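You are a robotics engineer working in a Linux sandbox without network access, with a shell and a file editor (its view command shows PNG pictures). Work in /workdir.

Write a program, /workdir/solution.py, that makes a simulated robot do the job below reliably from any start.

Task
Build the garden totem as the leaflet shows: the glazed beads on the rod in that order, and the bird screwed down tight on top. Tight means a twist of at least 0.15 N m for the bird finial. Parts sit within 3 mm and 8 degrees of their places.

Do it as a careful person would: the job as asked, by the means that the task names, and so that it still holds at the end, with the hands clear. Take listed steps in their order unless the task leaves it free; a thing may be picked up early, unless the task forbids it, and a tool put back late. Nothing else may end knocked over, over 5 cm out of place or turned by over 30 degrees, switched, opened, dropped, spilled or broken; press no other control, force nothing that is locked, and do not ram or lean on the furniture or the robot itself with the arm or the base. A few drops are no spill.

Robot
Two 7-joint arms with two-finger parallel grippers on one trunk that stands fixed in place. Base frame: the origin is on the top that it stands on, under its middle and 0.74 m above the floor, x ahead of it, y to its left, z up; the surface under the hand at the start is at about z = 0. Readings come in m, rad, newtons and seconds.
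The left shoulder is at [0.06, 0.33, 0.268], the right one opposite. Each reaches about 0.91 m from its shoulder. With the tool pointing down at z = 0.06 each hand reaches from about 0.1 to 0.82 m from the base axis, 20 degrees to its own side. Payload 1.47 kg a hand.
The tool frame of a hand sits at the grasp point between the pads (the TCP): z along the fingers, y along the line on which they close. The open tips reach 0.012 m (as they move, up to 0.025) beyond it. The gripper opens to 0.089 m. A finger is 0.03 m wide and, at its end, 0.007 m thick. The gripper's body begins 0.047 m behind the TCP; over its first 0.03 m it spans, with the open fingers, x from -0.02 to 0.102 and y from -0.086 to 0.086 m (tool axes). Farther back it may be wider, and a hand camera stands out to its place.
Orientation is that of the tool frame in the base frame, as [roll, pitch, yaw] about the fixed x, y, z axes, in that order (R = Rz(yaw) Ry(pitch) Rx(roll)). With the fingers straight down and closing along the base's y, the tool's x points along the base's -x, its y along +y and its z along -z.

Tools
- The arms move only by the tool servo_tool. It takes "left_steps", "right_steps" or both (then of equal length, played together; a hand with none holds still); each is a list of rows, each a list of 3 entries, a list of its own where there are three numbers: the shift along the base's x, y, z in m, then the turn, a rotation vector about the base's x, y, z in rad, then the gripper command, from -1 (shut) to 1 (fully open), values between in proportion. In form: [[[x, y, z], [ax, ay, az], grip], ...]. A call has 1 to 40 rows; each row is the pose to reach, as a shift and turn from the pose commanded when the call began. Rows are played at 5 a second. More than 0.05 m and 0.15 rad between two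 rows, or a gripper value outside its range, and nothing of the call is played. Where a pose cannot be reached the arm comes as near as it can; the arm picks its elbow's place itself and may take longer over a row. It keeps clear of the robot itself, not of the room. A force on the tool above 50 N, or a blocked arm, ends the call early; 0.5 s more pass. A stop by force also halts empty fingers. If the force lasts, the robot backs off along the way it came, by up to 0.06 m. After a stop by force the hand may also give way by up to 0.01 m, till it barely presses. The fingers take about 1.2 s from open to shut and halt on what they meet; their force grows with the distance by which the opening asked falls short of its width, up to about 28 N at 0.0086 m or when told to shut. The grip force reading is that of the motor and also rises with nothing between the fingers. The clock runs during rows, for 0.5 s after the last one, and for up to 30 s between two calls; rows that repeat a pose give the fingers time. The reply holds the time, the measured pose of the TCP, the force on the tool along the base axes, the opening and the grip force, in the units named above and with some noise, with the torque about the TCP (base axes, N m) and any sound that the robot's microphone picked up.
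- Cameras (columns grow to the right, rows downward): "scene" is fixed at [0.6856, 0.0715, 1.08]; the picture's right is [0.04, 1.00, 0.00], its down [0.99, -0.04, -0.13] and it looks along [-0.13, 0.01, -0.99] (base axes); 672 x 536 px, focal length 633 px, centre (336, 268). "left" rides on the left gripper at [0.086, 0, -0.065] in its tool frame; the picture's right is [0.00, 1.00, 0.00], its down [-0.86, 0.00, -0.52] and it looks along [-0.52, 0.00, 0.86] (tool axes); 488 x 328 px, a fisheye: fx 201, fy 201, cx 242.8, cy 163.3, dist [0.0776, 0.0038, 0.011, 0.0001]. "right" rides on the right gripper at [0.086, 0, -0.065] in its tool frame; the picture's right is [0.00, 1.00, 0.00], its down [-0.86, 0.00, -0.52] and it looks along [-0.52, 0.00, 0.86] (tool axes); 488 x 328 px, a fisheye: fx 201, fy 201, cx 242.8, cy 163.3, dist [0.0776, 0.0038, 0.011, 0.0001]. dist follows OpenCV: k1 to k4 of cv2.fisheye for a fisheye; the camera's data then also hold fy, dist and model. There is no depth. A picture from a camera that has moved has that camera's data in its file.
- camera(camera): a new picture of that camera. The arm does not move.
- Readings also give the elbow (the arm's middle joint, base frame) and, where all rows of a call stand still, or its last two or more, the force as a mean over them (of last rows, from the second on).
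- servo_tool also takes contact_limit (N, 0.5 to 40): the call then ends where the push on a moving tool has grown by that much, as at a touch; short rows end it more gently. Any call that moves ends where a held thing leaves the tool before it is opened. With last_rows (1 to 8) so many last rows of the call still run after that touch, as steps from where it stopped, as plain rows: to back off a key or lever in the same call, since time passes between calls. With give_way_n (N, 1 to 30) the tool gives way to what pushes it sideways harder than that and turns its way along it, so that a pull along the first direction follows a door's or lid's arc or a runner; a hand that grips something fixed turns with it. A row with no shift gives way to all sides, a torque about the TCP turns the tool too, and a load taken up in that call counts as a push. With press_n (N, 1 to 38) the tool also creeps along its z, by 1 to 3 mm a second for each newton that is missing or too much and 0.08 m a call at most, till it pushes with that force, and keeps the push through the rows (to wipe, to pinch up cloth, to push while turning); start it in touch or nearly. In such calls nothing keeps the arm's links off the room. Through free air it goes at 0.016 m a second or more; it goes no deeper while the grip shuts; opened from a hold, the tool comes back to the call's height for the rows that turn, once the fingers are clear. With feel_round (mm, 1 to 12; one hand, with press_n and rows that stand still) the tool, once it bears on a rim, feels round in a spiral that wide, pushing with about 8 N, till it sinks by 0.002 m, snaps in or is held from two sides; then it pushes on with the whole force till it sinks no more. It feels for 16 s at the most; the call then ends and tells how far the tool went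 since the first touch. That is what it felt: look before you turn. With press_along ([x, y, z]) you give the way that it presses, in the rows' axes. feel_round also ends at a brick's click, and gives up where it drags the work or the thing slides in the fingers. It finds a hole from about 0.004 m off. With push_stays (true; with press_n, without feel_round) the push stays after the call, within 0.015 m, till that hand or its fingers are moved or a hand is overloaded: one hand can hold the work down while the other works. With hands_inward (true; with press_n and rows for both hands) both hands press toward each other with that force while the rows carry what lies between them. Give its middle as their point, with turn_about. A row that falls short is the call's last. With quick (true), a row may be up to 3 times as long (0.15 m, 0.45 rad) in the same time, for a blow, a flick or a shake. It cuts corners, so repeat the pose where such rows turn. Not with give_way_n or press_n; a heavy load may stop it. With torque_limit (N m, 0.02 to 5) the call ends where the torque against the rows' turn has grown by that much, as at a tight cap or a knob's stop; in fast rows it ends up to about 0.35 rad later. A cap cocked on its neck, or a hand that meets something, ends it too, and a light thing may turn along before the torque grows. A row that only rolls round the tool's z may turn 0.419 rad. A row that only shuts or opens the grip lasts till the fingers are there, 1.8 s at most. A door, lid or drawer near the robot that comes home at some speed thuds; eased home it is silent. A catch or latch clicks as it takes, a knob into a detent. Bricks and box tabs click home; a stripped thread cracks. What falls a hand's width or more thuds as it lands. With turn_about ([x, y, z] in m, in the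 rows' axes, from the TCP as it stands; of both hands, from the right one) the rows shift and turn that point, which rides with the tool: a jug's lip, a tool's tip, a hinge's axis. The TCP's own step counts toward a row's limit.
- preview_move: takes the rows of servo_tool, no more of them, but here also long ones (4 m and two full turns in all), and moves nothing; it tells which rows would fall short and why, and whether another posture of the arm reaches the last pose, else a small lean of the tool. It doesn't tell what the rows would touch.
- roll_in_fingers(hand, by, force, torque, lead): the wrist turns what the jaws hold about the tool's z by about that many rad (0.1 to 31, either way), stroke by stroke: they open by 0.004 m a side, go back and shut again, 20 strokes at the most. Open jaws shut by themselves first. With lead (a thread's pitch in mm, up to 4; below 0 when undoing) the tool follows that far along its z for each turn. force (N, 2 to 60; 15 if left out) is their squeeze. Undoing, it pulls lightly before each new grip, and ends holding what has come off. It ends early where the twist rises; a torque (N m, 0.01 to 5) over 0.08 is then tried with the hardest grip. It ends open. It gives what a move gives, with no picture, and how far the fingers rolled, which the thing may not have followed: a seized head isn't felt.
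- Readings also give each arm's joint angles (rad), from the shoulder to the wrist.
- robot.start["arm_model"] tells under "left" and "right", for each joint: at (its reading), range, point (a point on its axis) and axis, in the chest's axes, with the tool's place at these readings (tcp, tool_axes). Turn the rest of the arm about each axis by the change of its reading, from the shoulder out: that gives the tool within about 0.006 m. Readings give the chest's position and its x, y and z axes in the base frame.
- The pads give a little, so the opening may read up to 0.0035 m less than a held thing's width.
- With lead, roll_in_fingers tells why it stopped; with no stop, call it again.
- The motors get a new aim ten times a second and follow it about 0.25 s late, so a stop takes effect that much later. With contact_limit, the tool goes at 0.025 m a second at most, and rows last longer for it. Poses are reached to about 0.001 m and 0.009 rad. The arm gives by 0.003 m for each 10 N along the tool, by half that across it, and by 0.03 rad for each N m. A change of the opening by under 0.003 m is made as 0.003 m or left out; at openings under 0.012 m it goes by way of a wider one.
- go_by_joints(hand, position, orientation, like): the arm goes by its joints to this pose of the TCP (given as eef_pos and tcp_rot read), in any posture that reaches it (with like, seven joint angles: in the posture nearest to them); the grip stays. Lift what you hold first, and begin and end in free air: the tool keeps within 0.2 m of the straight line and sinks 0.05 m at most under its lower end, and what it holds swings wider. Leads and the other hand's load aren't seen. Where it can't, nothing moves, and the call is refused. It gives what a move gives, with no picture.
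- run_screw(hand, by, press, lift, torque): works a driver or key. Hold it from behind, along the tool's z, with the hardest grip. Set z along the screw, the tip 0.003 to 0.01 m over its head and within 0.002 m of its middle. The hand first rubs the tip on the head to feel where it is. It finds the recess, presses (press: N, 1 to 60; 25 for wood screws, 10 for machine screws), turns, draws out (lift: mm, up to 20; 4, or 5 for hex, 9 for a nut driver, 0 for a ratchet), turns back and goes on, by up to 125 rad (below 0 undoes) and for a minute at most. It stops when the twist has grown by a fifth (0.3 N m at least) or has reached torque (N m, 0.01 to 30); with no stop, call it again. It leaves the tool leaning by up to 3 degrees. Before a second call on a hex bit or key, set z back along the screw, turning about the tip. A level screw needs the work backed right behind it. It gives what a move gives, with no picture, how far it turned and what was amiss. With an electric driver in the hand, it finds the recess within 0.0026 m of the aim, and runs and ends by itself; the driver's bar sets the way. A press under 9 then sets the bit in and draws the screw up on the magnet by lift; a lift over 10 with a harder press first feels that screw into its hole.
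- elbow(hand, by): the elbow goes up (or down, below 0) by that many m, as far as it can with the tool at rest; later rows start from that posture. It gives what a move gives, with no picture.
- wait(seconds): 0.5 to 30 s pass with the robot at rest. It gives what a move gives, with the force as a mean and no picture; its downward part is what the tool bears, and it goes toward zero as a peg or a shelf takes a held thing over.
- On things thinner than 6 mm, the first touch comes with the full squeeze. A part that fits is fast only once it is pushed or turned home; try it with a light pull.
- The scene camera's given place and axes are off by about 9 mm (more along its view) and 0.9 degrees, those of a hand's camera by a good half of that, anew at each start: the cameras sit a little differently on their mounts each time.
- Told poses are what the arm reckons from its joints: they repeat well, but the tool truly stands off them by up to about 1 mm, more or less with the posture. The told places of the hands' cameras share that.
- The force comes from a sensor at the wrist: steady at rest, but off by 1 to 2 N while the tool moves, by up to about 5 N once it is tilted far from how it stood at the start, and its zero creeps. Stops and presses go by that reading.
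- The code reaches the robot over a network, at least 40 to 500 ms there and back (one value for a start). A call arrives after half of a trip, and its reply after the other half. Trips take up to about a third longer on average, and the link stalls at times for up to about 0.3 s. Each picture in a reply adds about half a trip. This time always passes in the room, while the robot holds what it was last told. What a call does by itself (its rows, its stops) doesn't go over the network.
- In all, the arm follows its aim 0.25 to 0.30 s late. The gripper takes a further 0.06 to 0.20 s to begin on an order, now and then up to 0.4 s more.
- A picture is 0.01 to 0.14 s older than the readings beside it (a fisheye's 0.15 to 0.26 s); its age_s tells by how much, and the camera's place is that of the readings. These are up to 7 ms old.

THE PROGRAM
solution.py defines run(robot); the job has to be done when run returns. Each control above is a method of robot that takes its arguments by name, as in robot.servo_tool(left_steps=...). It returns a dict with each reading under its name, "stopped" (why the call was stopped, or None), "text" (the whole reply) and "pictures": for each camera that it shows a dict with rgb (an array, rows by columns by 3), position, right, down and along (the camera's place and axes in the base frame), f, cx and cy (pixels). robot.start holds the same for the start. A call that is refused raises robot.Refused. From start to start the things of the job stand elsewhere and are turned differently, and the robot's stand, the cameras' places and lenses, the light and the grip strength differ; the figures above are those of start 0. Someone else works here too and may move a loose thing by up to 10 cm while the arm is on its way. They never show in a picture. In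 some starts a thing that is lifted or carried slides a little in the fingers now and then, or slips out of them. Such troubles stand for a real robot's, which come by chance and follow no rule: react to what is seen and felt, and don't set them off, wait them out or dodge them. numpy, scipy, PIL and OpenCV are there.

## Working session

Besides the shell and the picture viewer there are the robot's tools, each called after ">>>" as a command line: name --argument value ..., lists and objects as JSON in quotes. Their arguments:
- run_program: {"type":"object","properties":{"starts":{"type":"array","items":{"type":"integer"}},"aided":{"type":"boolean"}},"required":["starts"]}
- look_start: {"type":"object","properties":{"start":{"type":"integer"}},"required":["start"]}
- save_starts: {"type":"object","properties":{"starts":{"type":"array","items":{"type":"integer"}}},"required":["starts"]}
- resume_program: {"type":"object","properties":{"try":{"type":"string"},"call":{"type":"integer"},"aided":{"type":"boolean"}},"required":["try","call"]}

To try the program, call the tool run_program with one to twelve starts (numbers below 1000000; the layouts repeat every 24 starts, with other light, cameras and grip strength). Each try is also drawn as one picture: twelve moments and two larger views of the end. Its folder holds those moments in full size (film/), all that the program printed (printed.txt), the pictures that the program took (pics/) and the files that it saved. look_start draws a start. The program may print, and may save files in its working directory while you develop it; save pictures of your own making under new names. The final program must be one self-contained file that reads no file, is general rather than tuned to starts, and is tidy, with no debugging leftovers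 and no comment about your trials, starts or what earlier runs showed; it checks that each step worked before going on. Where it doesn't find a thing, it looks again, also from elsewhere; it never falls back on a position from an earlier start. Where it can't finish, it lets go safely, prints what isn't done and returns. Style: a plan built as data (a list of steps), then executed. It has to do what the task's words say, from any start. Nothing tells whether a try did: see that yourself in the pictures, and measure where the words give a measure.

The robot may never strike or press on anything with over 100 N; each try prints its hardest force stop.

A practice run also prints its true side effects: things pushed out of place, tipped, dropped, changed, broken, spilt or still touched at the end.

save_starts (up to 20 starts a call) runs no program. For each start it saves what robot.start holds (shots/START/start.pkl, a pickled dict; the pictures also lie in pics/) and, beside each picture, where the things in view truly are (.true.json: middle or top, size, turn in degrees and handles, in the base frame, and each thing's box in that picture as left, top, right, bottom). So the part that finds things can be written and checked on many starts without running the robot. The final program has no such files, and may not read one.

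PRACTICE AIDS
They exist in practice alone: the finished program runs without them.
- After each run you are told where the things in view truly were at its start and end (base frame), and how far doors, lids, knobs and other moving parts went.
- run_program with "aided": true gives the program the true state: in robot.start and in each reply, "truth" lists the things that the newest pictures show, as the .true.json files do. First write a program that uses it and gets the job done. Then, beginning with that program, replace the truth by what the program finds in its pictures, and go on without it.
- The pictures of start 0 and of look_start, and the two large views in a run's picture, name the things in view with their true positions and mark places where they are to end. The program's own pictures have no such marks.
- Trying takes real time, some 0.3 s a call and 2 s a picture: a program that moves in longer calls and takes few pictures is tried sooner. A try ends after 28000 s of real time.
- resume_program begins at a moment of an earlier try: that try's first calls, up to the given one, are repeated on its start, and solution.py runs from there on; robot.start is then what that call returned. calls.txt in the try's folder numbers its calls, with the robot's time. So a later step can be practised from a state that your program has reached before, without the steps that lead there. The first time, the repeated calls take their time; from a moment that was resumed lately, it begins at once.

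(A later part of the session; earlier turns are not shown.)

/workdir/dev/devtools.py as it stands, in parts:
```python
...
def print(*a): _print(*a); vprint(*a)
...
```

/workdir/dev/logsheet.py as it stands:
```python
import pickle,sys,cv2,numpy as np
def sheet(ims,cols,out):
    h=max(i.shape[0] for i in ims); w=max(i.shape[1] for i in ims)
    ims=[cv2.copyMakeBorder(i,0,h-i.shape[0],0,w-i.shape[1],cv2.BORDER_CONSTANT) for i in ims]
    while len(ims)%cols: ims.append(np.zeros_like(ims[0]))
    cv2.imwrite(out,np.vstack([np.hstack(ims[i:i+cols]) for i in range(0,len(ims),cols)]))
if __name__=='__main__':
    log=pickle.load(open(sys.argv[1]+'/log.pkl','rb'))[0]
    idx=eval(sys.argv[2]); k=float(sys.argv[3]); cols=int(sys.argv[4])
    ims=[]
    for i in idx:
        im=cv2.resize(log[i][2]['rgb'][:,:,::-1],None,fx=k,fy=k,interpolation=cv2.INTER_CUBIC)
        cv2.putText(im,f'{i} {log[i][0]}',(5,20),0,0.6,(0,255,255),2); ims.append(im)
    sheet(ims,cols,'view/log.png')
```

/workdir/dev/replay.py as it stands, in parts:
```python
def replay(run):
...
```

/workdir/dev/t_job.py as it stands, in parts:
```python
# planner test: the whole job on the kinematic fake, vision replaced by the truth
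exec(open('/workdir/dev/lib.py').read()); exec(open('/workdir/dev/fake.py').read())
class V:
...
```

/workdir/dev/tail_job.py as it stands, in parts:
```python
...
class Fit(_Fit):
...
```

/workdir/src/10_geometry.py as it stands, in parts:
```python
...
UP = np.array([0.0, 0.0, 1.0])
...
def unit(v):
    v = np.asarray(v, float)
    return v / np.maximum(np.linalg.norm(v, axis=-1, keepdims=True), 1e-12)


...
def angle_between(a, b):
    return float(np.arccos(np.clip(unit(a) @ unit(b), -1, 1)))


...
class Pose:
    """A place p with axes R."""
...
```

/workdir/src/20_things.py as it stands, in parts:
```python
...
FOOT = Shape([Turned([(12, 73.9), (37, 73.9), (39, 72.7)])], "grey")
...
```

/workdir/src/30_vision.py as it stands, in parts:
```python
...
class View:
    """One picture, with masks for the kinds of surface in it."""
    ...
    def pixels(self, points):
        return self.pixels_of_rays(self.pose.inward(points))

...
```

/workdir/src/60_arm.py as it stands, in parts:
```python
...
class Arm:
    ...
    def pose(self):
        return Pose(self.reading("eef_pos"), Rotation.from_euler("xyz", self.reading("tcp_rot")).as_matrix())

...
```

```bash
cd /workdir && cat > /tmp/ref.py <<'E'
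import pickle,sys,numpy as np
np.set_printoptions(precision=3,suppress=True,linewidth=170)
log,truth,calls,start=pickle.load(open('runs/014_start5/log.pkl','rb'))
print(start['arm_model']['left']['range'])
for c in calls:
    if c[0] in (61,62,63,66,309,310,311,312): 
        print(c[0],c[1],{k:v for k,v in c[3].items() if 'joint' in k or 'elbow' in k or 'rot' in k})
E
python3 /tmp/ref.py; sed -n '60,70p;305,318p' runs/014_start5/calls.txt | cut -c1-400; grep -c REFUSED runs/014_start*/log.txt; sed -n '355,386p' runs/014_start5/log.txt | cut -c1-250
```

```text
[[-3.05433, 3.05433], [-2.02458, 2.05949], [-3.05433, 3.05433], [-0.05236, 3.15905], [-3.05433, 3.05433], [-1.65806, 3.10669], [-3.05433, 3.05433]]
61 servo_tool {'left_tcp_rot': [-3.141, 0.576, 1.052], 'left_joint angles': [2.543, -0.86, -2.117, 2.002, -0.215, 0.77, 1.499], 'left_elbow': [0.284, 0.4278, 0.4378], 'right_tcp_rot': [3.141, 0.0, 2.632], 'right_joint angles': [0.848, 0.382, -2.365, 1.855, 0.265, 1.567, 2.096], 'right_elbow': [0.137, -0.298, 0.554], "left joints allow a turn about the tool's z of": [5.061, -1.92]}
62 servo_tool {'left_tcp_rot': [3.138, 0.574, 1.044], 'left_joint angles': [2.449, -0.749, -1.974, 1.979, -0.138, 0.911, 1.518], 'left_elbow': [0.2559, 0.43, 0.469], 'right_tcp_rot': [3.141, 0.0, 2.632], 'right_joint angles': [0.848, 0.382, -2.365, 1.855, 0.265, 1.567, 2.096], 'right_elbow': [0.137, -0.298, 0.554], "left joints allow a turn about the tool's z of": [5.236, -1.92]}
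63 servo_tool {'left_tcp_rot': [3.138, 0.574, 1.044], 'left_joint angles': [2.449, -0.749, -1.974, 1.979, -0.138, 0.909, 1.518], 'left_elbow': [0.2559, 0.43, 0.469], 'right_tcp_rot': [3.141, 0.0, 2.632], 'right_joint angles': [0.848, 0.382, -2.365, 1.855, 0.265, 1.567, 2.096], 'right_elbow': [0.137, -0.298, 0.554], "left joints allow a turn about the tool's z of": [5.236, -1.92]}
66 servo_tool {'left_tcp_rot': [3.138, 0.574, 1.044], 'left_joint angles': [2.449, -0.749, -1.974, 1.979, -0.138, 0.909, 1.518], 'left_elbow': [0.2559, 0.43, 0.469], 'right_tcp_rot': [3.141, 0.0, 2.632], 'right_joint angles': [0.848, 0.382, -2.365, 1.855, 0.265, 1.567, 2.096], 'right_elbow': [0.137, -0.298, 0.554], "left joints allow a turn about the tool's z of": [5.236, -1.92]}
309 servo_tool {'left_tcp_rot': [-3.14, 0.0, 1.725], 'left_joint angles': [1.108, 0.511, -2.218, 1.845, 0.4, 1.62, 0.567], 'left_elbow': [0.1491, 0.245, 0.5391], 'right_tcp_rot': [3.135, 0.826, -0.793], 'right_joint angles': [2.145, -0.625, -1.716, 1.874, 0.164, 1.452, 1.237], 'right_elbow': [0.2002, -0.451, 0.5009], "right joints allow a turn about the tool's z of": [2.094, -5.236]}
310 camera {}
311 servo_tool {'left_tcp_rot': [-3.14, 0.0, 1.725], 'left_joint angles': [1.108, 0.511, -2.218, 1.845, 0.401, 1.62, 0.567], 'left_elbow': [0.1491, 0.245, 0.5391], 'right_tcp_rot': [-3.136, 0.697, -0.78], 'right_joint angles': [2.229, -0.646, -1.806, 1.62, 0.028, 1.611, 1.23], 'right_elbow': [0.2141, -0.4459, 0.495], "right joints allow a turn about the tool's z of": [2.094, -5.061]}
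312 servo_tool {'left_tcp_rot': [-3.14, 0.0, 1.725], 'left_joint angles': [1.108, 0.511, -2.218, 1.845, 0.401, 1.62, 0.567], 'left_elbow': [0.1491, 0.245, 0.5391], 'right_tcp_rot': [-3.136, 0.697, -0.78], 'right_joint angles': [2.229, -0.644, -1.806, 1.621, 0.028, 1.609, 1.23], 'right_elbow': [0.2141, -0.4459, 0.495], "right joints allow a turn about the tool's z of": [2.094, -5.061]}
60 108.9 s servo_tool
61 110.8 s servo_tool
62 112.6 s servo_tool
63 113.8 s servo_tool
64 114.1 s camera
65 115.8 s servo_tool
66 116.0 s camera
67 118.0 s go_by_joints
68 119.7 s go_by_joints
69 123.4 s servo_tool
70 125.2 s servo_tool
305 517.9 s servo_tool
306 519.9 s servo_tool
307 521.3 s servo_tool
308 522.5 s servo_tool
309 522.7 s camera
310 525.0 s servo_tool
311 526.2 s servo_tool
312 526.5 s camera
313 528.5 s servo_tool
314 528.7 s camera
315 530.7 s servo_tool
316 530.9 s camera
317 533.1 s servo_tool
318 533.3 s camera
runs/014_start1/log.txt:0
runs/014_start3/log.txt:0
runs/014_start5/log.txt:12
   [283] servo r t=488.0 p=[0.4345, -0.1106, 0.2611] F=[-0.9, 1.2, -0.1] T=[-0.16, -0.11, 0.02] gap=0.0588 g=27.1   
   [284] servo r t=489.4 p=[0.4343, -0.1105, 0.2609] F=[-1.0, 0.9, -0.1] T=[-0.14, -0.13, 0.0] gap=0.0588 g=26.7   
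   [285] servo r t=491.1 p=[0.4348, -0.1108, 0.2555] F=[-0.9, 0.8, 1.2] T=[-0.18, -0.15, 0.01] gap=0.0588 g=27.3   stopped in row 5 (right hand): the force on the tool changed by as much as was asked; the commanded pose now lies on the row's line, as
   [286] servo r t=492.5 p=[0.4341, -0.1099, 0.2637] F=[-1.0, 1.1, -0.2] T=[-0.16, -0.13, 0.0] gap=0.0588 g=26.7   
   [287] servo r t=493.7 p=[0.4341, -0.1099, 0.2636] F=[-0.8, 0.9, -0.3] T=[-0.12, -0.09, 0.0] gap=0.0588 g=27.1   
   [288] pic 52 right set_on_rod disc
## load disc right change [ 2.5  0.1 -0.2] [-0.4  1.8  0. ] q 0.46 err old [ 2.3 -3.  -0.9] new [ 0.6 -1.3 -1.1] tilt old 0.4 fit 2.0 true 7
   [289] servo r t=495.5 p=[0.4362, -0.1134, 0.2634] F=[-1.2, 0.9, -0.1] T=[-0.14, -0.15, -0.02] gap=0.0588 g=27.1   
   [290] servo r t=496.9 p=[0.4342, -0.1143, 0.2608] F=[-0.9, 1.0, 0.0] T=[-0.15, -0.13, 0.01] gap=0.0588 g=26.7   
   [291] servo r t=498.3 p=[0.4354, -0.1141, 0.2607] F=[-0.9, 1.0, 0.1] T=[-0.17, -0.13, 0.01] gap=0.0588 g=27.0   
   [292] servo r t=500.1 p=[0.435, -0.1143, 0.2552] F=[-1.0, 0.9, 1.2] T=[-0.19, -0.15, 0.02] gap=0.0588 g=27.5   stopped in row 5 (right hand): the force on the tool changed by as much as was asked; the commanded pose now lies on the row's line, as 
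   [293] servo r t=501.5 p=[0.4346, -0.1132, 0.263] F=[-0.7, 1.1, 0.0] T=[-0.16, -0.11, 0.02] gap=0.0588 g=27.3   
   [294] servo r t=502.7 p=[0.4346, -0.1132, 0.263] F=[-0.9, 1.0, 0.0] T=[-0.15, -0.12, 0.01] gap=0.0588 g=27.2   
   [295] pic 53 right set_on_rod disc
## load disc right change [ 2.7 -1.2 -0.8] [-1.6  2.6  0. ] q 0.46 err old [ 0.9 -0.6 -0.7] new [-1.   1.3 -1.5] tilt old 0.2 fit 2.8 true 7
   [296] servo r t=504.5 p=[0.4391, -0.1182, 0.2651] F=[-0.8, 1.0, 0.2] T=[-0.18, -0.14, 0.02] gap=0.0588 g=26.9   
   [297] servo r t=505.9 p=[0.4379, -0.1183, 0.2618] F=[-0.7, 1.1, 0.0] T=[-0.16, -0.11, 0.03] gap=0.0588 g=26.6   
   [298] servo r t=507.3 p=[0.4386, -0.1181, 0.2613] F=[-0.9, 1.2, 0.0] T=[-0.18, -0.13, 0.03] gap=0.0588 g=26.9   
   [299] servo r t=509.4 p=[0.4393, -0.1173, 0.253] F=[-0.9, 2.0, 0.3] T=[-0.11, -0.12, 0.0] gap=0.0588 g=26.9   stopped in row 7 (right hand): the force on the tool changed by as much as was asked; the commanded pose now lies on the row's line, as f
   [300] servo r t=510.8 p=[0.4372, -0.1192, 0.2642] F=[-0.8, 1.1, -0.1] T=[-0.16, -0.1, 0.02] gap=0.0588 g=26.6   
   [301] servo r t=512.0 p=[0.4372, -0.1192, 0.2642] F=[-0.6, 1.0, -0.2] T=[-0.15, -0.08, 0.03] gap=0.0588 g=27.3   
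   [302] pic 54 right set_on_rod disc
## load disc right change [-2.5 -0.2  1.5] [ 0.4  0.7 -0. ] q 0.44 err old [-1.2  1.2 -2.3] new [ 0.5 -0.6 -0.8] tilt old 0.5 fit 1.2 true 6
   [303] servo r t=513.8 p=[0.44, -0.116, 0.2638] F=[-0.8, 1.0, 0.1] T=[-0.16, -0.12, 0.02] gap=0.0588 g=26.7   
   [304] servo r t=515.1 p=[0.4384, -0.116, 0.2596] F=[-1.0, 1.0, 0.2] T=[-0.17, -0.15, 0.0] gap=0.0588 g=26.9   
   [305] servo r t=516.5 p=[0.4394, -0.116, 0.2601] F=[-1.0, 0.9, -0.1] T=[-0.15, -0.14, -0.01] gap=0.0588 g=27.1   
   [306] servo r t=517.9 p=[0.4382, -0.1163, 0.2595] F=[-1.0, 0.8, -0.2] T=[-0.11, -0.12, -0.01] gap=0.0588 g=26.7   
   [307] servo r t=519.9 p=[0.4389, -0.1169, 0.2528] F=[0.4, 2.1, 0.9] T=[-0.09, -0.13, -0.01] gap=0.0588 g=27.3   stopped in row 6 (right hand): the force on the tool changed by as much as was asked; the commanded pose now lies on the row's line, as
   [308] servo r t=521.3 p=[0.4384, -0.1164, 0.2627] F=[-1.1, 0.7, -0.3] T=[-0.11, -0.13, -0.03] gap=0.0588 g=27.3   
   [309] servo r t=522.5 p=[0.4384, -0.1164, 0.2626] F=[-1.1, 0.6, -0.2] T=[-0.11, -0.13, -0.04] gap=0.0588 g=26.9   
   [310] pic 55 right set_on_rod disc
Trouble in the step 'put the disc bead on the rod': the disc does not go onto the rod
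```

```bash
cd /workdir && grep -E 'pic .* set_on_rod' runs/014_start3/log.txt | awk '{print $3,$6}' | tr '\n' ' '; echo; grep -E 'pic .* set_on_rod' runs/014_start5/log.txt | awk '{print $3,$6}' | tr '\n' ' '; cat dev/replay.py; cat dev/fake.py | head -60
```

```text
18 drum 19 drum 20 drum 21 drum 22 drum 23 drum 24 drum 25 drum 31 drum 37 drum 43 disc 49 disc 50 disc 51 disc 52 disc 53 disc 59 ball 65 fluted 71 cone 77 cone 83 barrel 84 barrel 85 barrel 99 bird 100 bird 101 bird 102 bird 
23 drum 24 drum 25 drum 26 drum 27 drum 28 drum 29 drum 35 drum 36 drum 42 drum 48 disc 49 disc 50 disc 51 disc 52 disc 53 disc 54 disc 55 disc def replay(run):
    "room and calibrated cameras from a run's logged pictures"
    log,T,calls,S=pickle.load(open(f'/workdir/runs/{run}/log.pkl','rb'))
    S=dict(S,pictures={e[1]:e[2] for e in log[:3]}); room=Room(); r,A=fake_arms(S,room); sc=Scout(r,room,A); sc.find_bench()
    cams={a.name:a.camera for a in A}; cams['scene']=sc.scene; cal=[]
    for a in A:
        vs=[View(e[2],a.camera) for e in log if e[0]=='cal' and e[1]==a.name]; it=iter(vs); sc.look=lambda *k:next(it); sc.calibrate(a); cal+=vs
    del sc.look
    return log,room,cams,cal,sc
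# a kinematic stand-in for the robot: checks planning without the simulator
class Fake:
    class Refused(Exception): pass
    def __init__(s,S):
        s.start=S; s.rd={k:v for k,v in S.items() if k not in('pictures',)}; s.n=0; s.ch={h:Chain(S['arm_model'][h],np.array(S['chest position'])) for h in('left','right')}; s.legs=0
    def setq(s,h,q):
        p,R,_,_=s.ch[h].forward(np.array(q)[None]); s.rd[h+'_joint angles']=list(q); s.rd[h+'_eef_pos']=p[0]; s.rd[h+'_tcp_rot']=roll_pitch_yaw(R[0])
    def go_by_joints(s,hand,position,orientation,like):
        s.setq(hand,like); s.legs+=1; return dict(s.rd,stopped=None)
    def servo_tool(s,**k):
        h='left' if 'left_steps' in k else 'right'; q=np.array(s.rd[h+'_joint angles'])[None]; p,R,_,_=s.ch[h].forward(q)
        assert len(k[h+'_steps'])<=40
        for d,r,g in k[h+'_steps']: q,ok=s.ch[h].follow(q,p+d,turn(r)@R,6)
        s.setq(h,q[0]); s.rd[h+'_finger_gap']=(g+1)/2*OPEN; return dict(s.rd,stopped=None)
def true_room(T):
    room=Room(); B=flat_pose(*T['board']['centre'][:2],np.radians(T['board']['yaw']))
    room.board=B@flat_pose(0,0,np.pi*(B.inward([0,0,0])[1]>0)); room.foot=Pose(T['foot']['centre'][:2]+[0])
    room.leaflet=flat_pose(*T['leaflet']['centre'][:2],np.radians(T['leaflet']['yaw']+180)) if 'leaflet' in T else flat_pose(.16,.055,-np.pi/2)
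    for n in SHAPES:
        if n in T: room.loose[n]=Pose(T[n]['centre'])
    room.back=max(.645,*(.085-room.board.inward([.06,y,0])[1] for y in(.33,-.33)))
    return room
def fake_arms(S,room):
    r=Fake(S); rd=dict(r.rd); A=[Arm(r,h,room,rd) for h in('left','right')]; A[0].other,A[1].other=A[1],A[0]; return r,A
```

```bash
cd /workdir && python3 dev/logsheet.py runs/014_start3 "[37,43,59,77,83,99]" 1.3 3
```

```text
(no output)
```

View /workdir/view/log.png

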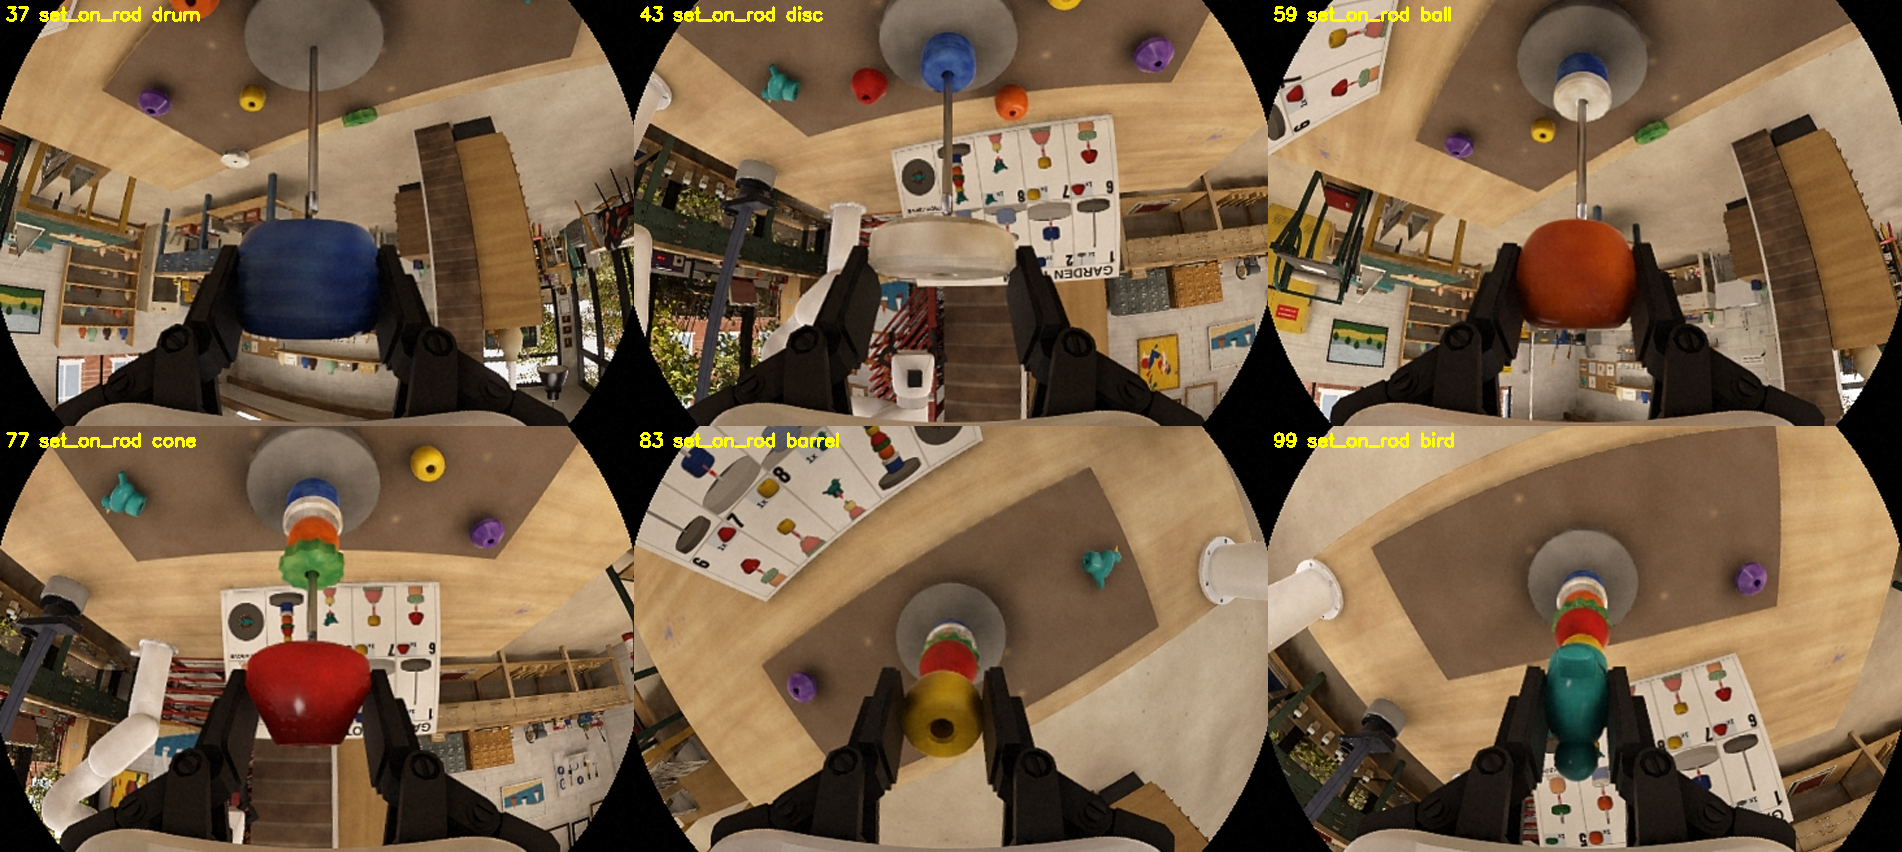

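```bash
cd /workdir && awk '/>> start_thread/{f=1} f' runs/014_start3/log.txt | grep -v ' pic ' | cut -c1-215 | sed -n '1,110p'
```

```text
>> start_thread start_thread bird
>> set_on_rod set_on_rod bird
   [513] go_by l t=839.1 p=[0.5213, 0.1999, 0.3378] F=[0.0, 0.4, -1.2] T=[-0.06, -0.02, -0.01] gap=0.0276 g=27.7 [ 0.36 -0.2  -0.07  2.02 -0.03  1.07  0.61] dq=0.01 
   [514] go_by l t=841.1 p=[0.5718, 0.2238, 0.3072] F=[-0.3, -0.3, 0.0] T=[0.02, -0.02, 0.01] gap=0.0276 g=27.8 [ 0.28  0.16 -0.08  1.62  0.01  1.37  1.51] dq=0.08 
   [515] servo l t=842.2 p=[0.5717, 0.2236, 0.3072] F=[-0.2, -0.2, 0.1] T=[0.02, -0.03, 0.0] gap=0.0276 g=27.5   
## foot True q 0.66 err [-0.8 -3.2  0. ] [0.56, 0.185, 0.12]
## load bird left change [2.1 0.3 0.6] [-0.8  3.1 -2.1] q 0.43 err old [-0.  -1.5 -0. ] new [-0.3 -3.6  0.5] tilt old 0.1 fit 3.2 true 1
   [517] servo l t=845.6 p=[0.5603, 0.1869, 0.2793] F=[0.0, -0.5, -0.2] T=[0.08, 0.0, 0.0] gap=0.0276 g=27.6   
   [518] servo l t=846.9 p=[0.56, 0.1858, 0.2763] F=[-0.4, -0.6, 0.0] T=[0.09, -0.05, 0.01] gap=0.0276 g=27.9   
   [519] servo l t=848.8 p=[0.5603, 0.1867, 0.271] F=[-0.2, 0.2, 0.4] T=[0.12, -0.01, 0.01] gap=0.0276 g=27.5   stopped in row 6 (left hand): the force on the tool changed by as much as was asked; the commanded pose
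   [520] servo l t=850.1 p=[0.5597, 0.1845, 0.2794] F=[-0.2, -0.7, -0.1] T=[0.11, -0.03, 0.0] gap=0.0276 g=27.7   
   [521] servo l t=851.2 p=[0.5597, 0.1845, 0.2795] F=[-0.4, -0.7, 0.0] T=[0.09, -0.04, 0.0] gap=0.0276 g=27.8   
## load bird left change [-1.4  0.6  0.2] [-1.  -2.8 -2.2] q 0.44 err old [-0.2 -3.7  1. ] new [ 0.8 -2.5  1.2] tilt old 0.1 fit 3.1 true 4
   [523] servo l t=852.9 p=[0.5609, 0.1843, 0.2795] F=[-0.3, -0.6, -0.3] T=[0.08, -0.03, 0.01] gap=0.0276 g=27.7   
   [524] servo l t=854.2 p=[0.5612, 0.1839, 0.276] F=[-0.2, -0.5, -0.1] T=[0.06, -0.02, 0.01] gap=0.0276 g=27.9   
   [525] servo l t=856.0 p=[0.5614, 0.1841, 0.2725] F=[-0.3, -0.4, 1.0] T=[0.08, 0.04, 0.01] gap=0.0276 g=27.8   stopped in row 5 (left hand): the force on the tool changed by as much as was asked; the commanded pos
   [526] servo l t=857.3 p=[0.561, 0.1843, 0.279] F=[-0.1, -0.3, -0.2] T=[0.04, -0.01, 0.0] gap=0.0276 g=27.9   
   [527] servo l t=858.4 p=[0.5609, 0.1843, 0.2789] F=[-0.1, -0.3, -0.2] T=[0.03, -0.01, 0.0] gap=0.0276 g=27.7   
## load bird left change [ 0.2 -0.3  0.6] [0.7 0.9 2. ] q 0.44 err old [ 0.6 -1.9  0.5] new [ 0.3 -2.1  1.1] tilt old 0.2 fit 1.3 true 2
   [529] servo l t=860.1 p=[0.5607, 0.1861, 0.2787] F=[-0.1, -0.5, 0.0] T=[0.07, -0.01, 0.0] gap=0.0276 g=27.5   
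   [530] servo l t=861.4 p=[0.5597, 0.1869, 0.2758] F=[-0.2, -0.5, -0.1] T=[0.06, -0.02, 0.0] gap=0.0276 g=28.1   
   [531] servo l t=862.7 p=[0.5608, 0.1868, 0.2757] F=[-0.1, -0.4, -0.1] T=[0.05, 0.0, 0.0] gap=0.0276 g=27.9   
   [532] servo l t=864.5 p=[0.5607, 0.1868, 0.2703] F=[-0.3, -0.7, 0.1] T=[0.05, -0.02, 0.01] gap=0.0276 g=27.7   stopped in row 5 (left hand): the force on the tool changed by as much as was asked; the commanded po
   [533] servo l t=865.9 p=[0.5607, 0.1868, 0.2787] F=[-0.4, -0.3, -0.1] T=[0.03, -0.04, 0.0] gap=0.0276 g=27.9   
   [534] servo l t=867.0 p=[0.5606, 0.1868, 0.2787] F=[-0.4, -0.5, 0.0] T=[0.06, -0.04, 0.01] gap=0.0276 g=27.5   
## load bird left change [ 0.2  0.7 -0.7] [-1.7  0.1 -4.3] q 0.42 err old [-0.3 -1.7  1.9] new [ 0.3 -2.1  1.3] tilt old 0.5 fit 1.6 true 2
   [536] servo l t=868.7 p=[0.5567, 0.1873, 0.2791] F=[-0.3, -0.4, -0.1] T=[0.06, -0.03, 0.01] gap=0.0276 g=27.6   
   [537] servo l t=870.0 p=[0.5567, 0.1862, 0.2762] F=[-0.3, -0.3, -0.1] T=[0.05, -0.04, 0.01] gap=0.0276 g=27.7   
   [538] servo l t=871.4 p=[0.5569, 0.1872, 0.2761] F=[-0.5, -0.3, -0.1] T=[0.04, -0.07, 0.02] gap=0.0276 g=28.1   
   [539] servo l t=873.4 p=[0.5581, 0.1869, 0.2684] F=[-0.3, -0.4, 1.3] T=[0.06, -0.02, 0.02] gap=0.0276 g=28.0   stopped in row 7 (left hand): the force on the tool changed by as much as was asked; the commanded po
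   [540] servo l t=881.4 p=[0.5588, 0.1815, 0.2684] F=[3.6, 2.0, 2.8] T=[0.06, -0.06, 0.0] gap=0.0276 g=27.6   
   [541] servo l t=883.7 p=[0.5589, 0.1814, 0.2684] F=[0.0, -0.3, 0.6] T=[0.04, 0.03, 0.0] gap=0.04 g=0.0   
   [542] servo l t=885.4 p=[0.557, 0.1773, 0.342] F=[0.0, -0.4, 0.8] T=[0.04, 0.03, 0.0] gap=0.04 g=0.0   
   [543] servo l t=886.6 p=[0.557, 0.1773, 0.3418] F=[0.0, -0.4, 0.8] T=[0.05, 0.01, -0.01] gap=0.04 g=0.0   
>> confirm confirm bird
## on_rod bird 1 ('q 0.85', array([1.2, 2.1, 8.9]), 'true', array([ 0.2, -2.2, -8.1]))
>> grip_on_rod grip_on_rod 
   [545] go_by l t=888.2 p=[0.5589, 0.1815, 0.3419] F=[-0.1, -0.4, 0.5] T=[0.05, -0.01, 0.0] gap=0.04 g=0.0 [ 0.09  0.15  0.23  1.53 -0.04  1.46 -2.2 ] dq=0.00 
   [546] servo l t=890.3 p=[0.5589, 0.1814, 0.3417] F=[-0.2, -0.5, 0.6] T=[0.06, -0.02, 0.0] gap=0.0888 g=0.1   
   [547] servo l t=894.4 p=[0.5593, 0.1816, 0.2664] F=[-0.2, -0.4, 0.5] T=[0.06, -0.02, 0.01] gap=0.0888 g=0.0   
>> tighten tighten 
   [548] servo l t=896.0 p=[0.5592, 0.1816, 0.2663] F=[-0.3, -0.4, 0.6] T=[0.05, -0.02, 0.01] gap=0.0888 g=0.1   
   [549] servo l t=898.7 p=[0.5598, 0.1826, 0.2665] F=[-0.3, -0.5, 0.6] T=[0.07, -0.03, 0.0] gap=0.0888 g=0.1   
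   [550] servo l t=900.1 p=[0.5587, 0.1816, 0.2661] F=[-0.4, -0.3, 0.7] T=[0.03, -0.05, 0.0] gap=0.0888 g=0.0   
   [551] servo l t=901.4 p=[0.5597, 0.181, 0.2661] F=[-0.4, -0.5, 0.6] T=[0.07, -0.04, 0.0] gap=0.0888 g=0.1   
   [552] servo l t=902.7 p=[0.5591, 0.1823, 0.267] F=[-0.1, -0.3, 0.6] T=[0.04, -0.01, 0.0] gap=0.0888 g=0.1   
   [553] servo l t=905.1 p=[0.5583, 0.1829, 0.2671] F=[-2.7, 1.1, 1.4] T=[0.09, 0.0, -0.01] gap=0.0276 g=27.8   
   [554] servo l t=907.7 p=[0.5603, 0.1857, 0.2667] F=[-0.4, 5.5, 1.8] T=[0.09, -0.29, 0.01] gap=0.0276 g=27.6   
   [555] servo l t=910.3 p=[0.5601, 0.1858, 0.2664] F=[-0.4, -0.4, 0.5] T=[0.05, -0.04, 0.0] gap=0.0888 g=0.1   
   [556] servo l t=913.0 p=[0.5589, 0.1817, 0.2664] F=[-0.2, -0.4, 0.3] T=[0.05, -0.01, 0.0] gap=0.0888 g=0.1   
   [557] servo l t=915.6 p=[0.5591, 0.1817, 0.2663] F=[0.6, -0.6, 0.6] T=[0.05, -0.03, 0.0] gap=0.0276 g=27.9   
   [558] servo l t=919.1 p=[0.5601, 0.185, 0.266] F=[2.4, 3.9, 1.0] T=[0.14, 0.21, -0.02] gap=0.0276 g=28.1   
   [559] servo l t=921.6 p=[0.5601, 0.1848, 0.2661] F=[-0.1, -0.4, 0.5] T=[0.06, 0.0, 0.0] gap=0.0888 g=0.1   
   [560] servo l t=924.4 p=[0.5586, 0.1818, 0.2657] F=[-0.3, -0.3, 0.6] T=[0.04, -0.04, 0.0] gap=0.0888 g=0.0   
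   [561] servo l t=925.7 p=[0.5596, 0.1815, 0.2649] F=[-0.7, -0.4, 0.4] T=[0.04, -0.08, 0.01] gap=0.0888 g=0.0   
   [562] servo l t=927.0 p=[0.5588, 0.1816, 0.2649] F=[-0.5, -0.4, 0.5] T=[0.04, -0.06, 0.01] gap=0.0888 g=0.0   
   [563] servo l t=928.4 p=[0.5597, 0.1815, 0.2659] F=[-0.4, -0.4, 0.4] T=[0.04, -0.05, 0.0] gap=0.0888 g=0.1   
   [564] servo l t=930.9 p=[0.5603, 0.1818, 0.2657] F=[2.1, -0.9, 0.5] T=[0.02, -0.05, 0.01] gap=0.0276 g=28.2   
   [565] servo l t=933.6 p=[0.561, 0.185, 0.2654] F=[1.9, 4.5, 0.8] T=[0.08, -0.04, 0.02] gap=0.0276 g=28.5   
   [566] servo l t=936.4 p=[0.5608, 0.1849, 0.2649] F=[-0.4, -0.4, 0.5] T=[0.06, -0.05, 0.0] gap=0.0888 g=0.0   
   [567] servo l t=939.1 p=[0.5597, 0.1813, 0.265] F=[-0.2, -0.3, 0.4] T=[0.04, -0.02, 0.0] gap=0.0888 g=0.0   
   [568] servo l t=940.4 p=[0.5586, 0.1822, 0.2652] F=[-0.4, -0.5, 0.7] T=[0.07, -0.05, 0.0] gap=0.0888 g=0.1   
   [569] servo l t=941.8 p=[0.5597, 0.1818, 0.2641] F=[-0.4, -0.5, 0.5] T=[0.05, -0.04, 0.0] gap=0.0888 g=0.1   
   [570] servo l t=943.3 p=[0.5593, 0.1808, 0.2639] F=[-0.2, -0.6, 0.6] T=[0.07, -0.02, 0.0] gap=0.0888 g=0.1   
   [571] servo l t=945.6 p=[0.5602, 0.181, 0.2653] F=[2.3, -1.1, 0.6] T=[0.06, -0.05, 0.0] gap=0.0276 g=28.5   
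   [572] servo l t=948.7 p=[0.5607, 0.1853, 0.2648] F=[3.3, 3.8, 2.2] T=[0.14, 0.03, 0.0] gap=0.0276 g=28.1   
   [573] servo l t=952.0 p=[0.5613, 0.1862, 0.2642] F=[-0.2, -0.5, 0.4] T=[0.07, -0.02, 0.0] gap=0.0888 g=0.0   
   [574] servo l t=954.7 p=[0.5592, 0.1813, 0.2646] F=[-0.2, -0.7, 0.3] T=[0.1, -0.02, 0.0] gap=0.0888 g=0.0   
   [575] servo l t=957.0 p=[0.5605, 0.1808, 0.2645] F=[3.3, -1.6, 0.4] T=[0.09, -0.02, -0.01] gap=0.0276 g=28.3   
   [576] servo l t=960.2 p=[0.5614, 0.1851, 0.2639] F=[3.2, 4.2, 1.8] T=[0.08, -0.27, 0.03] gap=0.0276 g=27.7   
   [577] servo l t=962.9 p=[0.561, 0.1851, 0.2638] F=[-0.1, -0.6, 0.5] T=[0.07, 0.0, 0.01] gap=0.0888 g=0.0   
   [578] servo l t=965.6 p=[0.5592, 0.1809, 0.2634] F=[-0.2, -0.7, 0.3] T=[0.1, -0.02, 0.01] gap=0.0888 g=0.0   
   [579] servo l t=967.0 p=[0.5593, 0.1819, 0.2632] F=[-0.1, -0.8, 0.5] T=[0.1, -0.01, 0.01] gap=0.0888 g=0.0   
   [580] servo l t=969.3 p=[0.5605, 0.1814, 0.2632] F=[2.8, -1.7, 0.2] T=[0.12, -0.02, 0.0] gap=0.0276 g=27.9   
   [581] servo l t=972.4 p=[0.5605, 0.1844, 0.263] F=[3.8, 2.8, 0.2] T=[0.14, 0.04, 0.02] gap=0.0276 g=27.8   
   [582] servo l t=975.6 p=[0.5611, 0.1854, 0.2624] F=[0.1, -0.7, 0.4] T=[0.1, 0.05, 0.01] gap=0.0888 g=0.1   
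   [583] servo l t=978.4 p=[0.5592, 0.1818, 0.2626] F=[0.0, -0.6, 0.2] T=[0.07, 0.03, 0.0] gap=0.0888 g=0.2   
   [584] servo l t=980.9 p=[0.5603, 0.1816, 0.263] F=[3.2, -1.4, 0.3] T=[0.08, 0.01, 0.0] gap=0.0276 g=27.8   
   [585] servo l t=983.6 p=[0.5605, 0.1842, 0.2623] F=[4.5, 1.7, 0.3] T=[0.11, 0.08, 0.04] gap=0.0276 g=27.7   
   [586] servo l t=986.9 p=[0.5609, 0.1841, 0.2618] F=[0.1, -0.8, 0.4] T=[0.12, 0.03, 0.0] gap=0.0888 g=0.2   
   [587] servo l t=989.6 p=[0.5587, 0.1817, 0.2622] F=[0.0, -0.9, 0.4] T=[0.12, 0.02, 0.0] gap=0.0888 g=0.0   
   [588] servo l t=991.0 p=[0.5596, 0.1819, 0.2626] F=[-0.1, -0.8, 0.4] T=[0.1, 0.01, 0.01] gap=0.0888 g=0.0   
   [589] servo l t=992.3 p=[0.5595, 0.1816, 0.2612] F=[0.0, -0.7, 0.3] T=[0.09, 0.02, 0.01] gap=0.0888 g=0.1   
   [590] servo l t=993.6 p=[0.5585, 0.1822, 0.2623] F=[0.0, -0.7, 0.4] T=[0.09, 0.02, 0.0] gap=0.0888 g=0.0   
   [591] servo l t=996.0 p=[0.5602, 0.1814, 0.2625] F=[4.5, -1.9, 0.2] T=[0.09, 0.02, -0.01] gap=0.0276 g=27.7   
   [592] servo l t=999.1 p=[0.5596, 0.1836, 0.2625] F=[3.8, 2.1, 0.6] T=[0.22, 0.24, -0.01] gap=0.0276 g=28.3   
   [593] servo l t=1002.0 p=[0.5597, 0.1836, 0.2622] F=[0.1, -0.8, 0.5] T=[0.1, 0.02, 0.01] gap=0.0884 g=0.1   
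   [594] servo l t=1004.7 p=[0.5589, 0.1813, 0.2617] F=[0.0, -0.7, 0.4] T=[0.09, 0.02, 0.0] gap=0.0884 g=0.1   
   [595] servo l t=1006.1 p=[0.559, 0.182, 0.2614] F=[0.0, -0.6, 0.6] T=[0.07, 0.02, 0.0] gap=0.0884 g=0.0   
   [596] servo l t=1007.5 p=[0.5589, 0.1821, 0.2615] F=[-0.1, -0.6, 0.6] T=[0.09, 0.0, 0.0] gap=0.0884 g=0.0   
   [597] servo l t=1008.8 p=[0.5595, 0.181, 0.2615] F=[-0.1, -0.5, 0.4] T=[0.05, 0.0, 0.01] gap=0.0884 g=0.0   
   [598] servo l t=1011.1 p=[0.5604, 0.1808, 0.2621] F=[3.1, -1.6, 0.4] T=[0.08, -0.02, 0.0] gap=0.0276 g=28.4   
   [599] servo l t=1013.8 p=[0.561, 0.1839, 0.2613] F=[2.7, 3.5, 2.4] T=[0.2, 0.3, 0.02] gap=0.0276 g=27.8   
   [600] servo l t=1016.6 p=[0.561, 0.1835, 0.261] F=[0.2, -0.6, 0.4] T=[0.08, 0.04, 0.0] gap=0.0884 g=0.1   
   [601] servo l t=1019.3 p=[0.5602, 0.181, 0.2608] F=[0.0, -0.7, 0.4] T=[0.09, 0.02, 0.01] gap=0.0884 g=0.0   
   [602] servo l t=1020.7 p=[0.5587, 0.1814, 0.2607] F=[0.2, -0.8, 0.4] T=[0.1, 0.05, 0.0] gap=0.0884 g=0.0   
   [603] servo l t=1022.0 p=[0.5587, 0.1814, 0.2606] F=[0.2, -0.8, 0.5] T=[0.12, 0.05, 0.01] gap=0.0884 g=0.1   
   [604] servo l t=1023.4 p=[0.56, 0.1822, 0.2606] F=[0.0, -0.8, 0.7] T=[0.1, 0.02, 0.01] gap=0.0884 g=0.0   
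   [605] servo l t=1025.9 p=[0.5608, 0.182, 0.2616] F=[3.4, -1.6, 0.3] T=[0.09, -0.03, 0.0] gap=0.0276 g=27.8   
   [606] servo l t=1028.6 p=[0.5606, 0.1826, 0.261] F=[3.3, -0.2, 0.3] T=[0.09, 0.07, 0.02] gap=0.0276 g=27.5   
   [607] servo l t=1030.9 p=[0.5596, 0.1818, 0.2607] F=[0.0, -0.8, 0.7] T=[0.1, 0.01, 0.01] gap=0.0884 g=0.0   
   [608] servo l t=1033.7 p=[0.5598, 0.1821, 0.2605] F=[0.0, -0.9, 0.1] T=[0.13, 0.02, 0.01] gap=0.0884 g=0.1   
   [609] servo l t=1035.0 p=[0.5592, 0.1814, 0.2602] F=[-0.1, -0.9, 0.5] T=[0.13, 0.01, 0.0] gap=0.0884 g=0.1   
   [610] servo l t=1037.4 p=[0.5602, 0.1811, 0.2604] F=[3.6, -2.0, 0.3] T=[0.13, 0.02, 0.0] gap=0.0276 g=27.7   
   [611] servo l t=1040.1 p=[0.5604, 0.1833, 0.2598] F=[4.4, 1.8, 0.5] T=[0.14, 0.08, 0.02] gap=0.0276 g=27.7   
   [612] servo l t=1042.9 p=[0.5604, 0.1828, 0.2595] F=[0.1, -0.8, 0.5] T=[0.11, 0.04, 0.01] gap=0.0884 g=0.0   
   [613] servo l t=1045.6 p=[0.5594, 0.1817, 0.2593] F=[0.3, -0.8, 0.5] T=[0.1, 0.05, 0.0] gap=0.0884 g=0.1   
   [614] servo l t=1048.2 p=[0.5602, 0.1812, 0.2594] F=[3.1, -1.7, 0.6] T=[0.09, 0.02, 0.0] gap=0.0276 g=27.7   
   [615] servo l t=1051.0 p=[0.5605, 0.183, 0.2587] F=[4.5, 1.7, 0.8] T=[0.15, 0.07, 0.03] gap=0.0276 g=27.9   
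   [616] servo l t=1053.9 p=[0.5607, 0.1831, 0.2583] F=[0.1, -1.0, 0.6] T=[0.14, 0.03, 0.0] gap=0.0888 g=0.0   
```

```bash
cd /workdir && cat dev/lib.py && cat > dev/t_foot.py <<'E'
import sys; exec(open('dev/lib.py').read()); exec(open('dev/fake.py').read()); exec(open('dev/replay.py').read())
log,room,cams,cal,sc=replay(sys.argv[1])
print('survey',(room.foot.p[:2]-log[0][4]['foot']['centre'][:2])*1e3)
for i,(tag,c,p,rd,T) in enumerate(log):
    if c=='scene': continue
    v=View(p,cams[c]); tp=np.r_[T['foot']['centre'][:2],0]
    f=Fit(FOOT,Pose(tp),[v],[.004,.004,0,0,0,0],(5,2.5))
    if f.quality<.35: continue
    d=tp-v.pose.p; a=unit(d*[1,1,0]); b=np.cross(UP,a); e=(f.pose.p-tp)*1e3
    print(i,tag,c,'q %.2f'%f.quality,'dist %.2f slant %.0f'%(np.linalg.norm(d),np.degrees(angle_between(d,-UP))),'px',v.pixels(tp+.03*UP).round(),'err',e[:2].round(1),'along %.1f across %.1f'%(e@a,e@b))
E
OMP_NUM_THREADS=1 python3 dev/t_foot.py 014_start3
```

```text
import glob,pickle,json,os,sys,time
sys.path.insert(0,'/workdir/dev')
exec(''.join(open(f).read() for f in sorted(glob.glob('/workdir/src/*.py'))))
from logsheet import sheet
np.set_printoptions(precision=2,suppress=True,linewidth=170)
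TRUE_NAMES={'ribbed drum bead':'drum','disc bead':'disc','ball bead':'ball','fluted bead':'fluted','cone bead':'cone','barrel bead':'barrel','lozenge bead':'lozenge','bird finial':'bird','totem foot':'foot','totem ware board':'board','garden totem leaflet':'leaflet'}
def draw(view,shape,pose,edges=None,size=300,r=None):
    rays,_,_=outline(view,shape,pose,1.5); px=view.pixels_of_rays(rays); c=(px.min(0)+px.max(0))/2
    r=r or max(np.ptp(px,axis=0).max()*0.65,20); k=size/(2*r)
    M=np.array([[k,0,size/2-k*c[0]],[0,k,size/2-k*c[1]]])
    im=cv2.warpAffine(view.rgb[:,:,::-1],M,(size,size),flags=cv2.INTER_CUBIC)
    for p in (px-c)*k+size/2: cv2.circle(im,tuple(np.round(p).astype(int).tolist()),0,(255,255,255),1)
    return im
def cam(mount=None):
    c=Camera(None,''); c.mount=mount or c.mount; return c
def shot(s):
    S=pickle.load(open(f'/workdir/shots/{s}/start.pkl','rb')); T={}
    for c in('left','right','scene'):
        for t in json.load(open(f'/workdir/shots/{s}/pics/000_{c}.true.json'))['things']: T[TRUE_NAMES[t['name']]]=t
    return S,T
survey [-0.15 -0.57]
1  right q 0.63 dist 0.52 slant 35 px [338. 144.] err [0.2 0.2] along 0.3 across 0.0
2  left q 0.71 dist 0.47 slant 45 px [113. 168.] err [ 0.  -0.2] along 0.2 across -0.1
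4 cal left q 0.71 dist 0.39 slant 28 px [247. 156.] err [ 0.5 -1.8] along 1.6 across -1.0
5 cal left q 0.73 dist 0.26 slant 37 px [236. 148.] err [-0.4 -1.6] along 0.9 across 1.4
6 cal left q 0.58 dist 0.45 slant 29 px [239. 161.] err [-0.3 -1.4] along -1.5 across 0.3
7 cal left q 0.49 dist 0.24 slant 57 px [244. 152.] err [-1.  -1.3] along -1.4 across -0.8
8 cal left q 0.60 dist 0.33 slant 36 px [236. 157.] err [ 0.1 -1.7] along -1.7 across 0.4
9 cal right q 0.73 dist 0.41 slant 29 px [240. 158.] err [-0.3 -0.7] along -0.6 across -0.6
10 cal right q 0.60 dist 0.28 slant 40 px [238. 156.] err [-0.3 -0.4] along -0.3 across 0.4
11 cal right q 0.96 dist 0.47 slant 2 px [239. 160.] err [-0.5 -0.7] along 0.7 across 0.6
12 cal right q 0.59 dist 0.25 slant 57 px [241. 153.] err [-0.  -0.2] along 0.0 across -0.2
13 cal right q 0.60 dist 0.34 slant 49 px [239. 157.] err [ 0.5 -1.5] along -1.5 across 0.1
15 locate drum left q 0.65 dist 0.34 slant 64 px [369. 209.] err [ 0.9 -2.4] along 2.6 across 0.3
18 set_on_rod drum left q 0.75 dist 0.34 slant 36 px [241.   8.] err [-1.3 -2. ] along -2.4 across 0.1
26  left q 0.76 dist 0.34 slant 36 px [242.   8.] err [-1.  -2.2] along -2.4 across -0.3
27 locate drum left q 0.48 dist 0.29 slant 44 px [54. 64.] err [-1.  -2.4] along -2.6 across -0.5
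31 set_on_rod drum left q 0.76 dist 0.35 slant 30 px [242.  48.] err [ 0.4 -1.1] along 1.2 across 0.2
32  left q 0.77 dist 0.35 slant 30 px [243.  50.] err [ 0.6 -1.3] along 1.4 across 0.2
33 locate drum left q 0.47 dist 0.35 slant 63 px [203. 226.] err [-2.  -3.1] along -3.3 across -1.5
34 locate drum left q 0.42 dist 0.24 slant 50 px [ 55. 114.] err [-0.9 -2.7] along -2.8 across -0.1
37 set_on_rod drum left q 0.89 dist 0.34 slant 32 px [241.  32.] err [-1.1 -1.9] along -2.2 across -0.0
43 set_on_rod disc left q 0.79 dist 0.34 slant 33 px [241.  32.] err [ 0.3 -1.4] along 1.3 across 0.7
44  left q 0.76 dist 0.34 slant 33 px [241.  32.] err [ 0.4 -1.4] along 1.2 across 0.7
49 set_on_rod disc left q 0.83 dist 0.34 slant 33 px [242.  33.] err [-0.6 -1.8] along -1.9 across -0.4
50 set_on_rod disc left q 0.68 dist 0.28 slant 24 px [240.  -3.] err [-0.5 -1.5] along -1.5 across -0.4
54  left q 0.46 dist 0.22 slant 52 px [242.  76.] err [-1.7 -2.1] along -2.7 across 0.2
59 set_on_rod ball left q 0.63 dist 0.35 slant 31 px [242.  51.] err [-0.3 -1.1] along -1.0 across -0.5
60  left q 0.50 dist 0.25 slant 36 px [242.  76.] err [-0.3 -0.9] along -0.8 across -0.4
61 locate fluted left q 0.56 dist 0.18 slant 38 px [60. 32.] err [-0.1 -0.7] along 0.4 across -0.6
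62 locate fluted left q 0.55 dist 0.19 slant 37 px [409.  53.] err [-1.1 -0.4] along 1.2 across -0.2
65 set_on_rod fluted left q 0.59 dist 0.33 slant 34 px [241.  17.] err [-1.2 -1.6] along -1.9 across 0.2
66  left q 0.67 dist 0.26 slant 39 px [240.  43.] err [-1.1 -1.9] along -2.2 across -0.0
69 take cone left q 0.50 dist 0.26 slant 35 px [123. 234.] err [ 0.  -0.2] along -0.1 across -0.2
71 set_on_rod cone left q 0.67 dist 0.39 slant 12 px [242. 166.] err [ 0.  -0.9] along -0.9 across -0.1
72  left q 0.71 dist 0.39 slant 12 px [241. 166.] err [ 0.3 -0.8] along -0.8 across -0.4
77 set_on_rod cone left q 0.66 dist 0.35 slant 30 px [240.  48.] err [ 0.6 -1.9] along 1.9 across 0.6
78  left q 0.66 dist 0.30 slant 29 px [240.  46.] err [ 0.2 -1.3] along 1.3 across 0.2
79 locate barrel left q 0.43 dist 0.24 slant 50 px [108. 153.] err [ 0.3 -0.4] along 0.3 across 0.5
81 take barrel left q 0.57 dist 0.23 slant 28 px [362. 104.] err [-0.2  0. ] along 0.2 across 0.0
82 take barrel left q 0.57 dist 0.23 slant 28 px [362. 105.] err [-0.1 -0. ] along 0.1 across 0.0
83 set_on_rod barrel left q 0.74 dist 0.39 slant 11 px [244. 163.] err [-0.2 -1.9] along -1.7 across -0.9
84 set_on_rod barrel left q 0.73 dist 0.36 slant 9 px [243. 158.] err [ 0.2 -1.3] along -1.0 across -0.9
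85 set_on_rod barrel left q 0.76 dist 0.36 slant 9 px [245. 158.] err [ 0.2 -1.6] along -1.2 across -1.0
86  left q 0.77 dist 0.38 slant 7 px [237. 126.] err [-0.2 -1.4] along -1.4 across -0.4
89 take bird left q 0.37 dist 0.24 slant 38 px [ 50. -26.] err [-0.9 -1. ] along -1.1 across -0.8
90 take bird left q 0.35 dist 0.24 slant 38 px [ 50. -26.] err [-0.8 -0.6] along -0.8 across -0.4
91 hand_over bird right q 0.40 dist 0.41 slant 35 px [210. -16.] err [ 0. -2.] along -1.9 across -0.9
93 hand_over bird right q 0.43 dist 0.32 slant 37 px [269. -32.] err [-0.6 -2.2] along -2.2 across -0.9
94 hand_over bird left q 0.42 dist 0.30 slant 44 px [452.  34.] err [ 2.2 -2.1] along 2.9 across -0.8
95 locate bird left q 0.55 dist 0.20 slant 35 px [414.  18.] err [-0.1 -2.9] along 1.2 across -2.6
97 take bird left q 0.42 dist 0.30 slant 49 px [110. 200.] err [-1.3 -1.3] along -1.8 across -0.1
98 take bird left q 0.45 dist 0.30 slant 49 px [110. 200.] err [-1.1 -1.4] along -1.7 across -0.3
99 set_on_rod bird left q 0.66 dist 0.39 slant 18 px [242. 120.] err [-0.8 -3.2] along 3.2 across 0.2
100 set_on_rod bird left q 0.72 dist 0.35 slant 14 px [240.  93.] err [-0.1 -2.4] along 2.3 across 0.5
101 set_on_rod bird left q 0.73 dist 0.35 slant 13 px [236. 101.] err [-0.1 -1.8] along 1.8 across 0.3
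102 set_on_rod bird left q 0.72 dist 0.35 slant 14 px [238. 101.] err [ 0.2 -1.8] along 1.7 across 0.7
103  left q 0.74 dist 0.41 slant 12 px [236.  94.] err [-0.1 -1.4] along -1.0 across -1.0
104 confirm bird left q 0.55 dist 0.39 slant 29 px [241.  48.] err [ 0.7 -0.3] along 0.3 across -0.7
105 confirm bird left q 0.62 dist 0.39 slant 29 px [240.  47.] err [ 0.2 -3.2] along 2.8 across 1.5
106 confirm bird left q 0.58 dist 0.39 slant 28 px [240.  44.] err [-0.2 -3. ] along 2.8 across 1.1
107 confirm bird left q 0.64 dist 0.39 slant 29 px [243.  45.] err [ 0.6 -2. ] along 1.9 across -1.0
```

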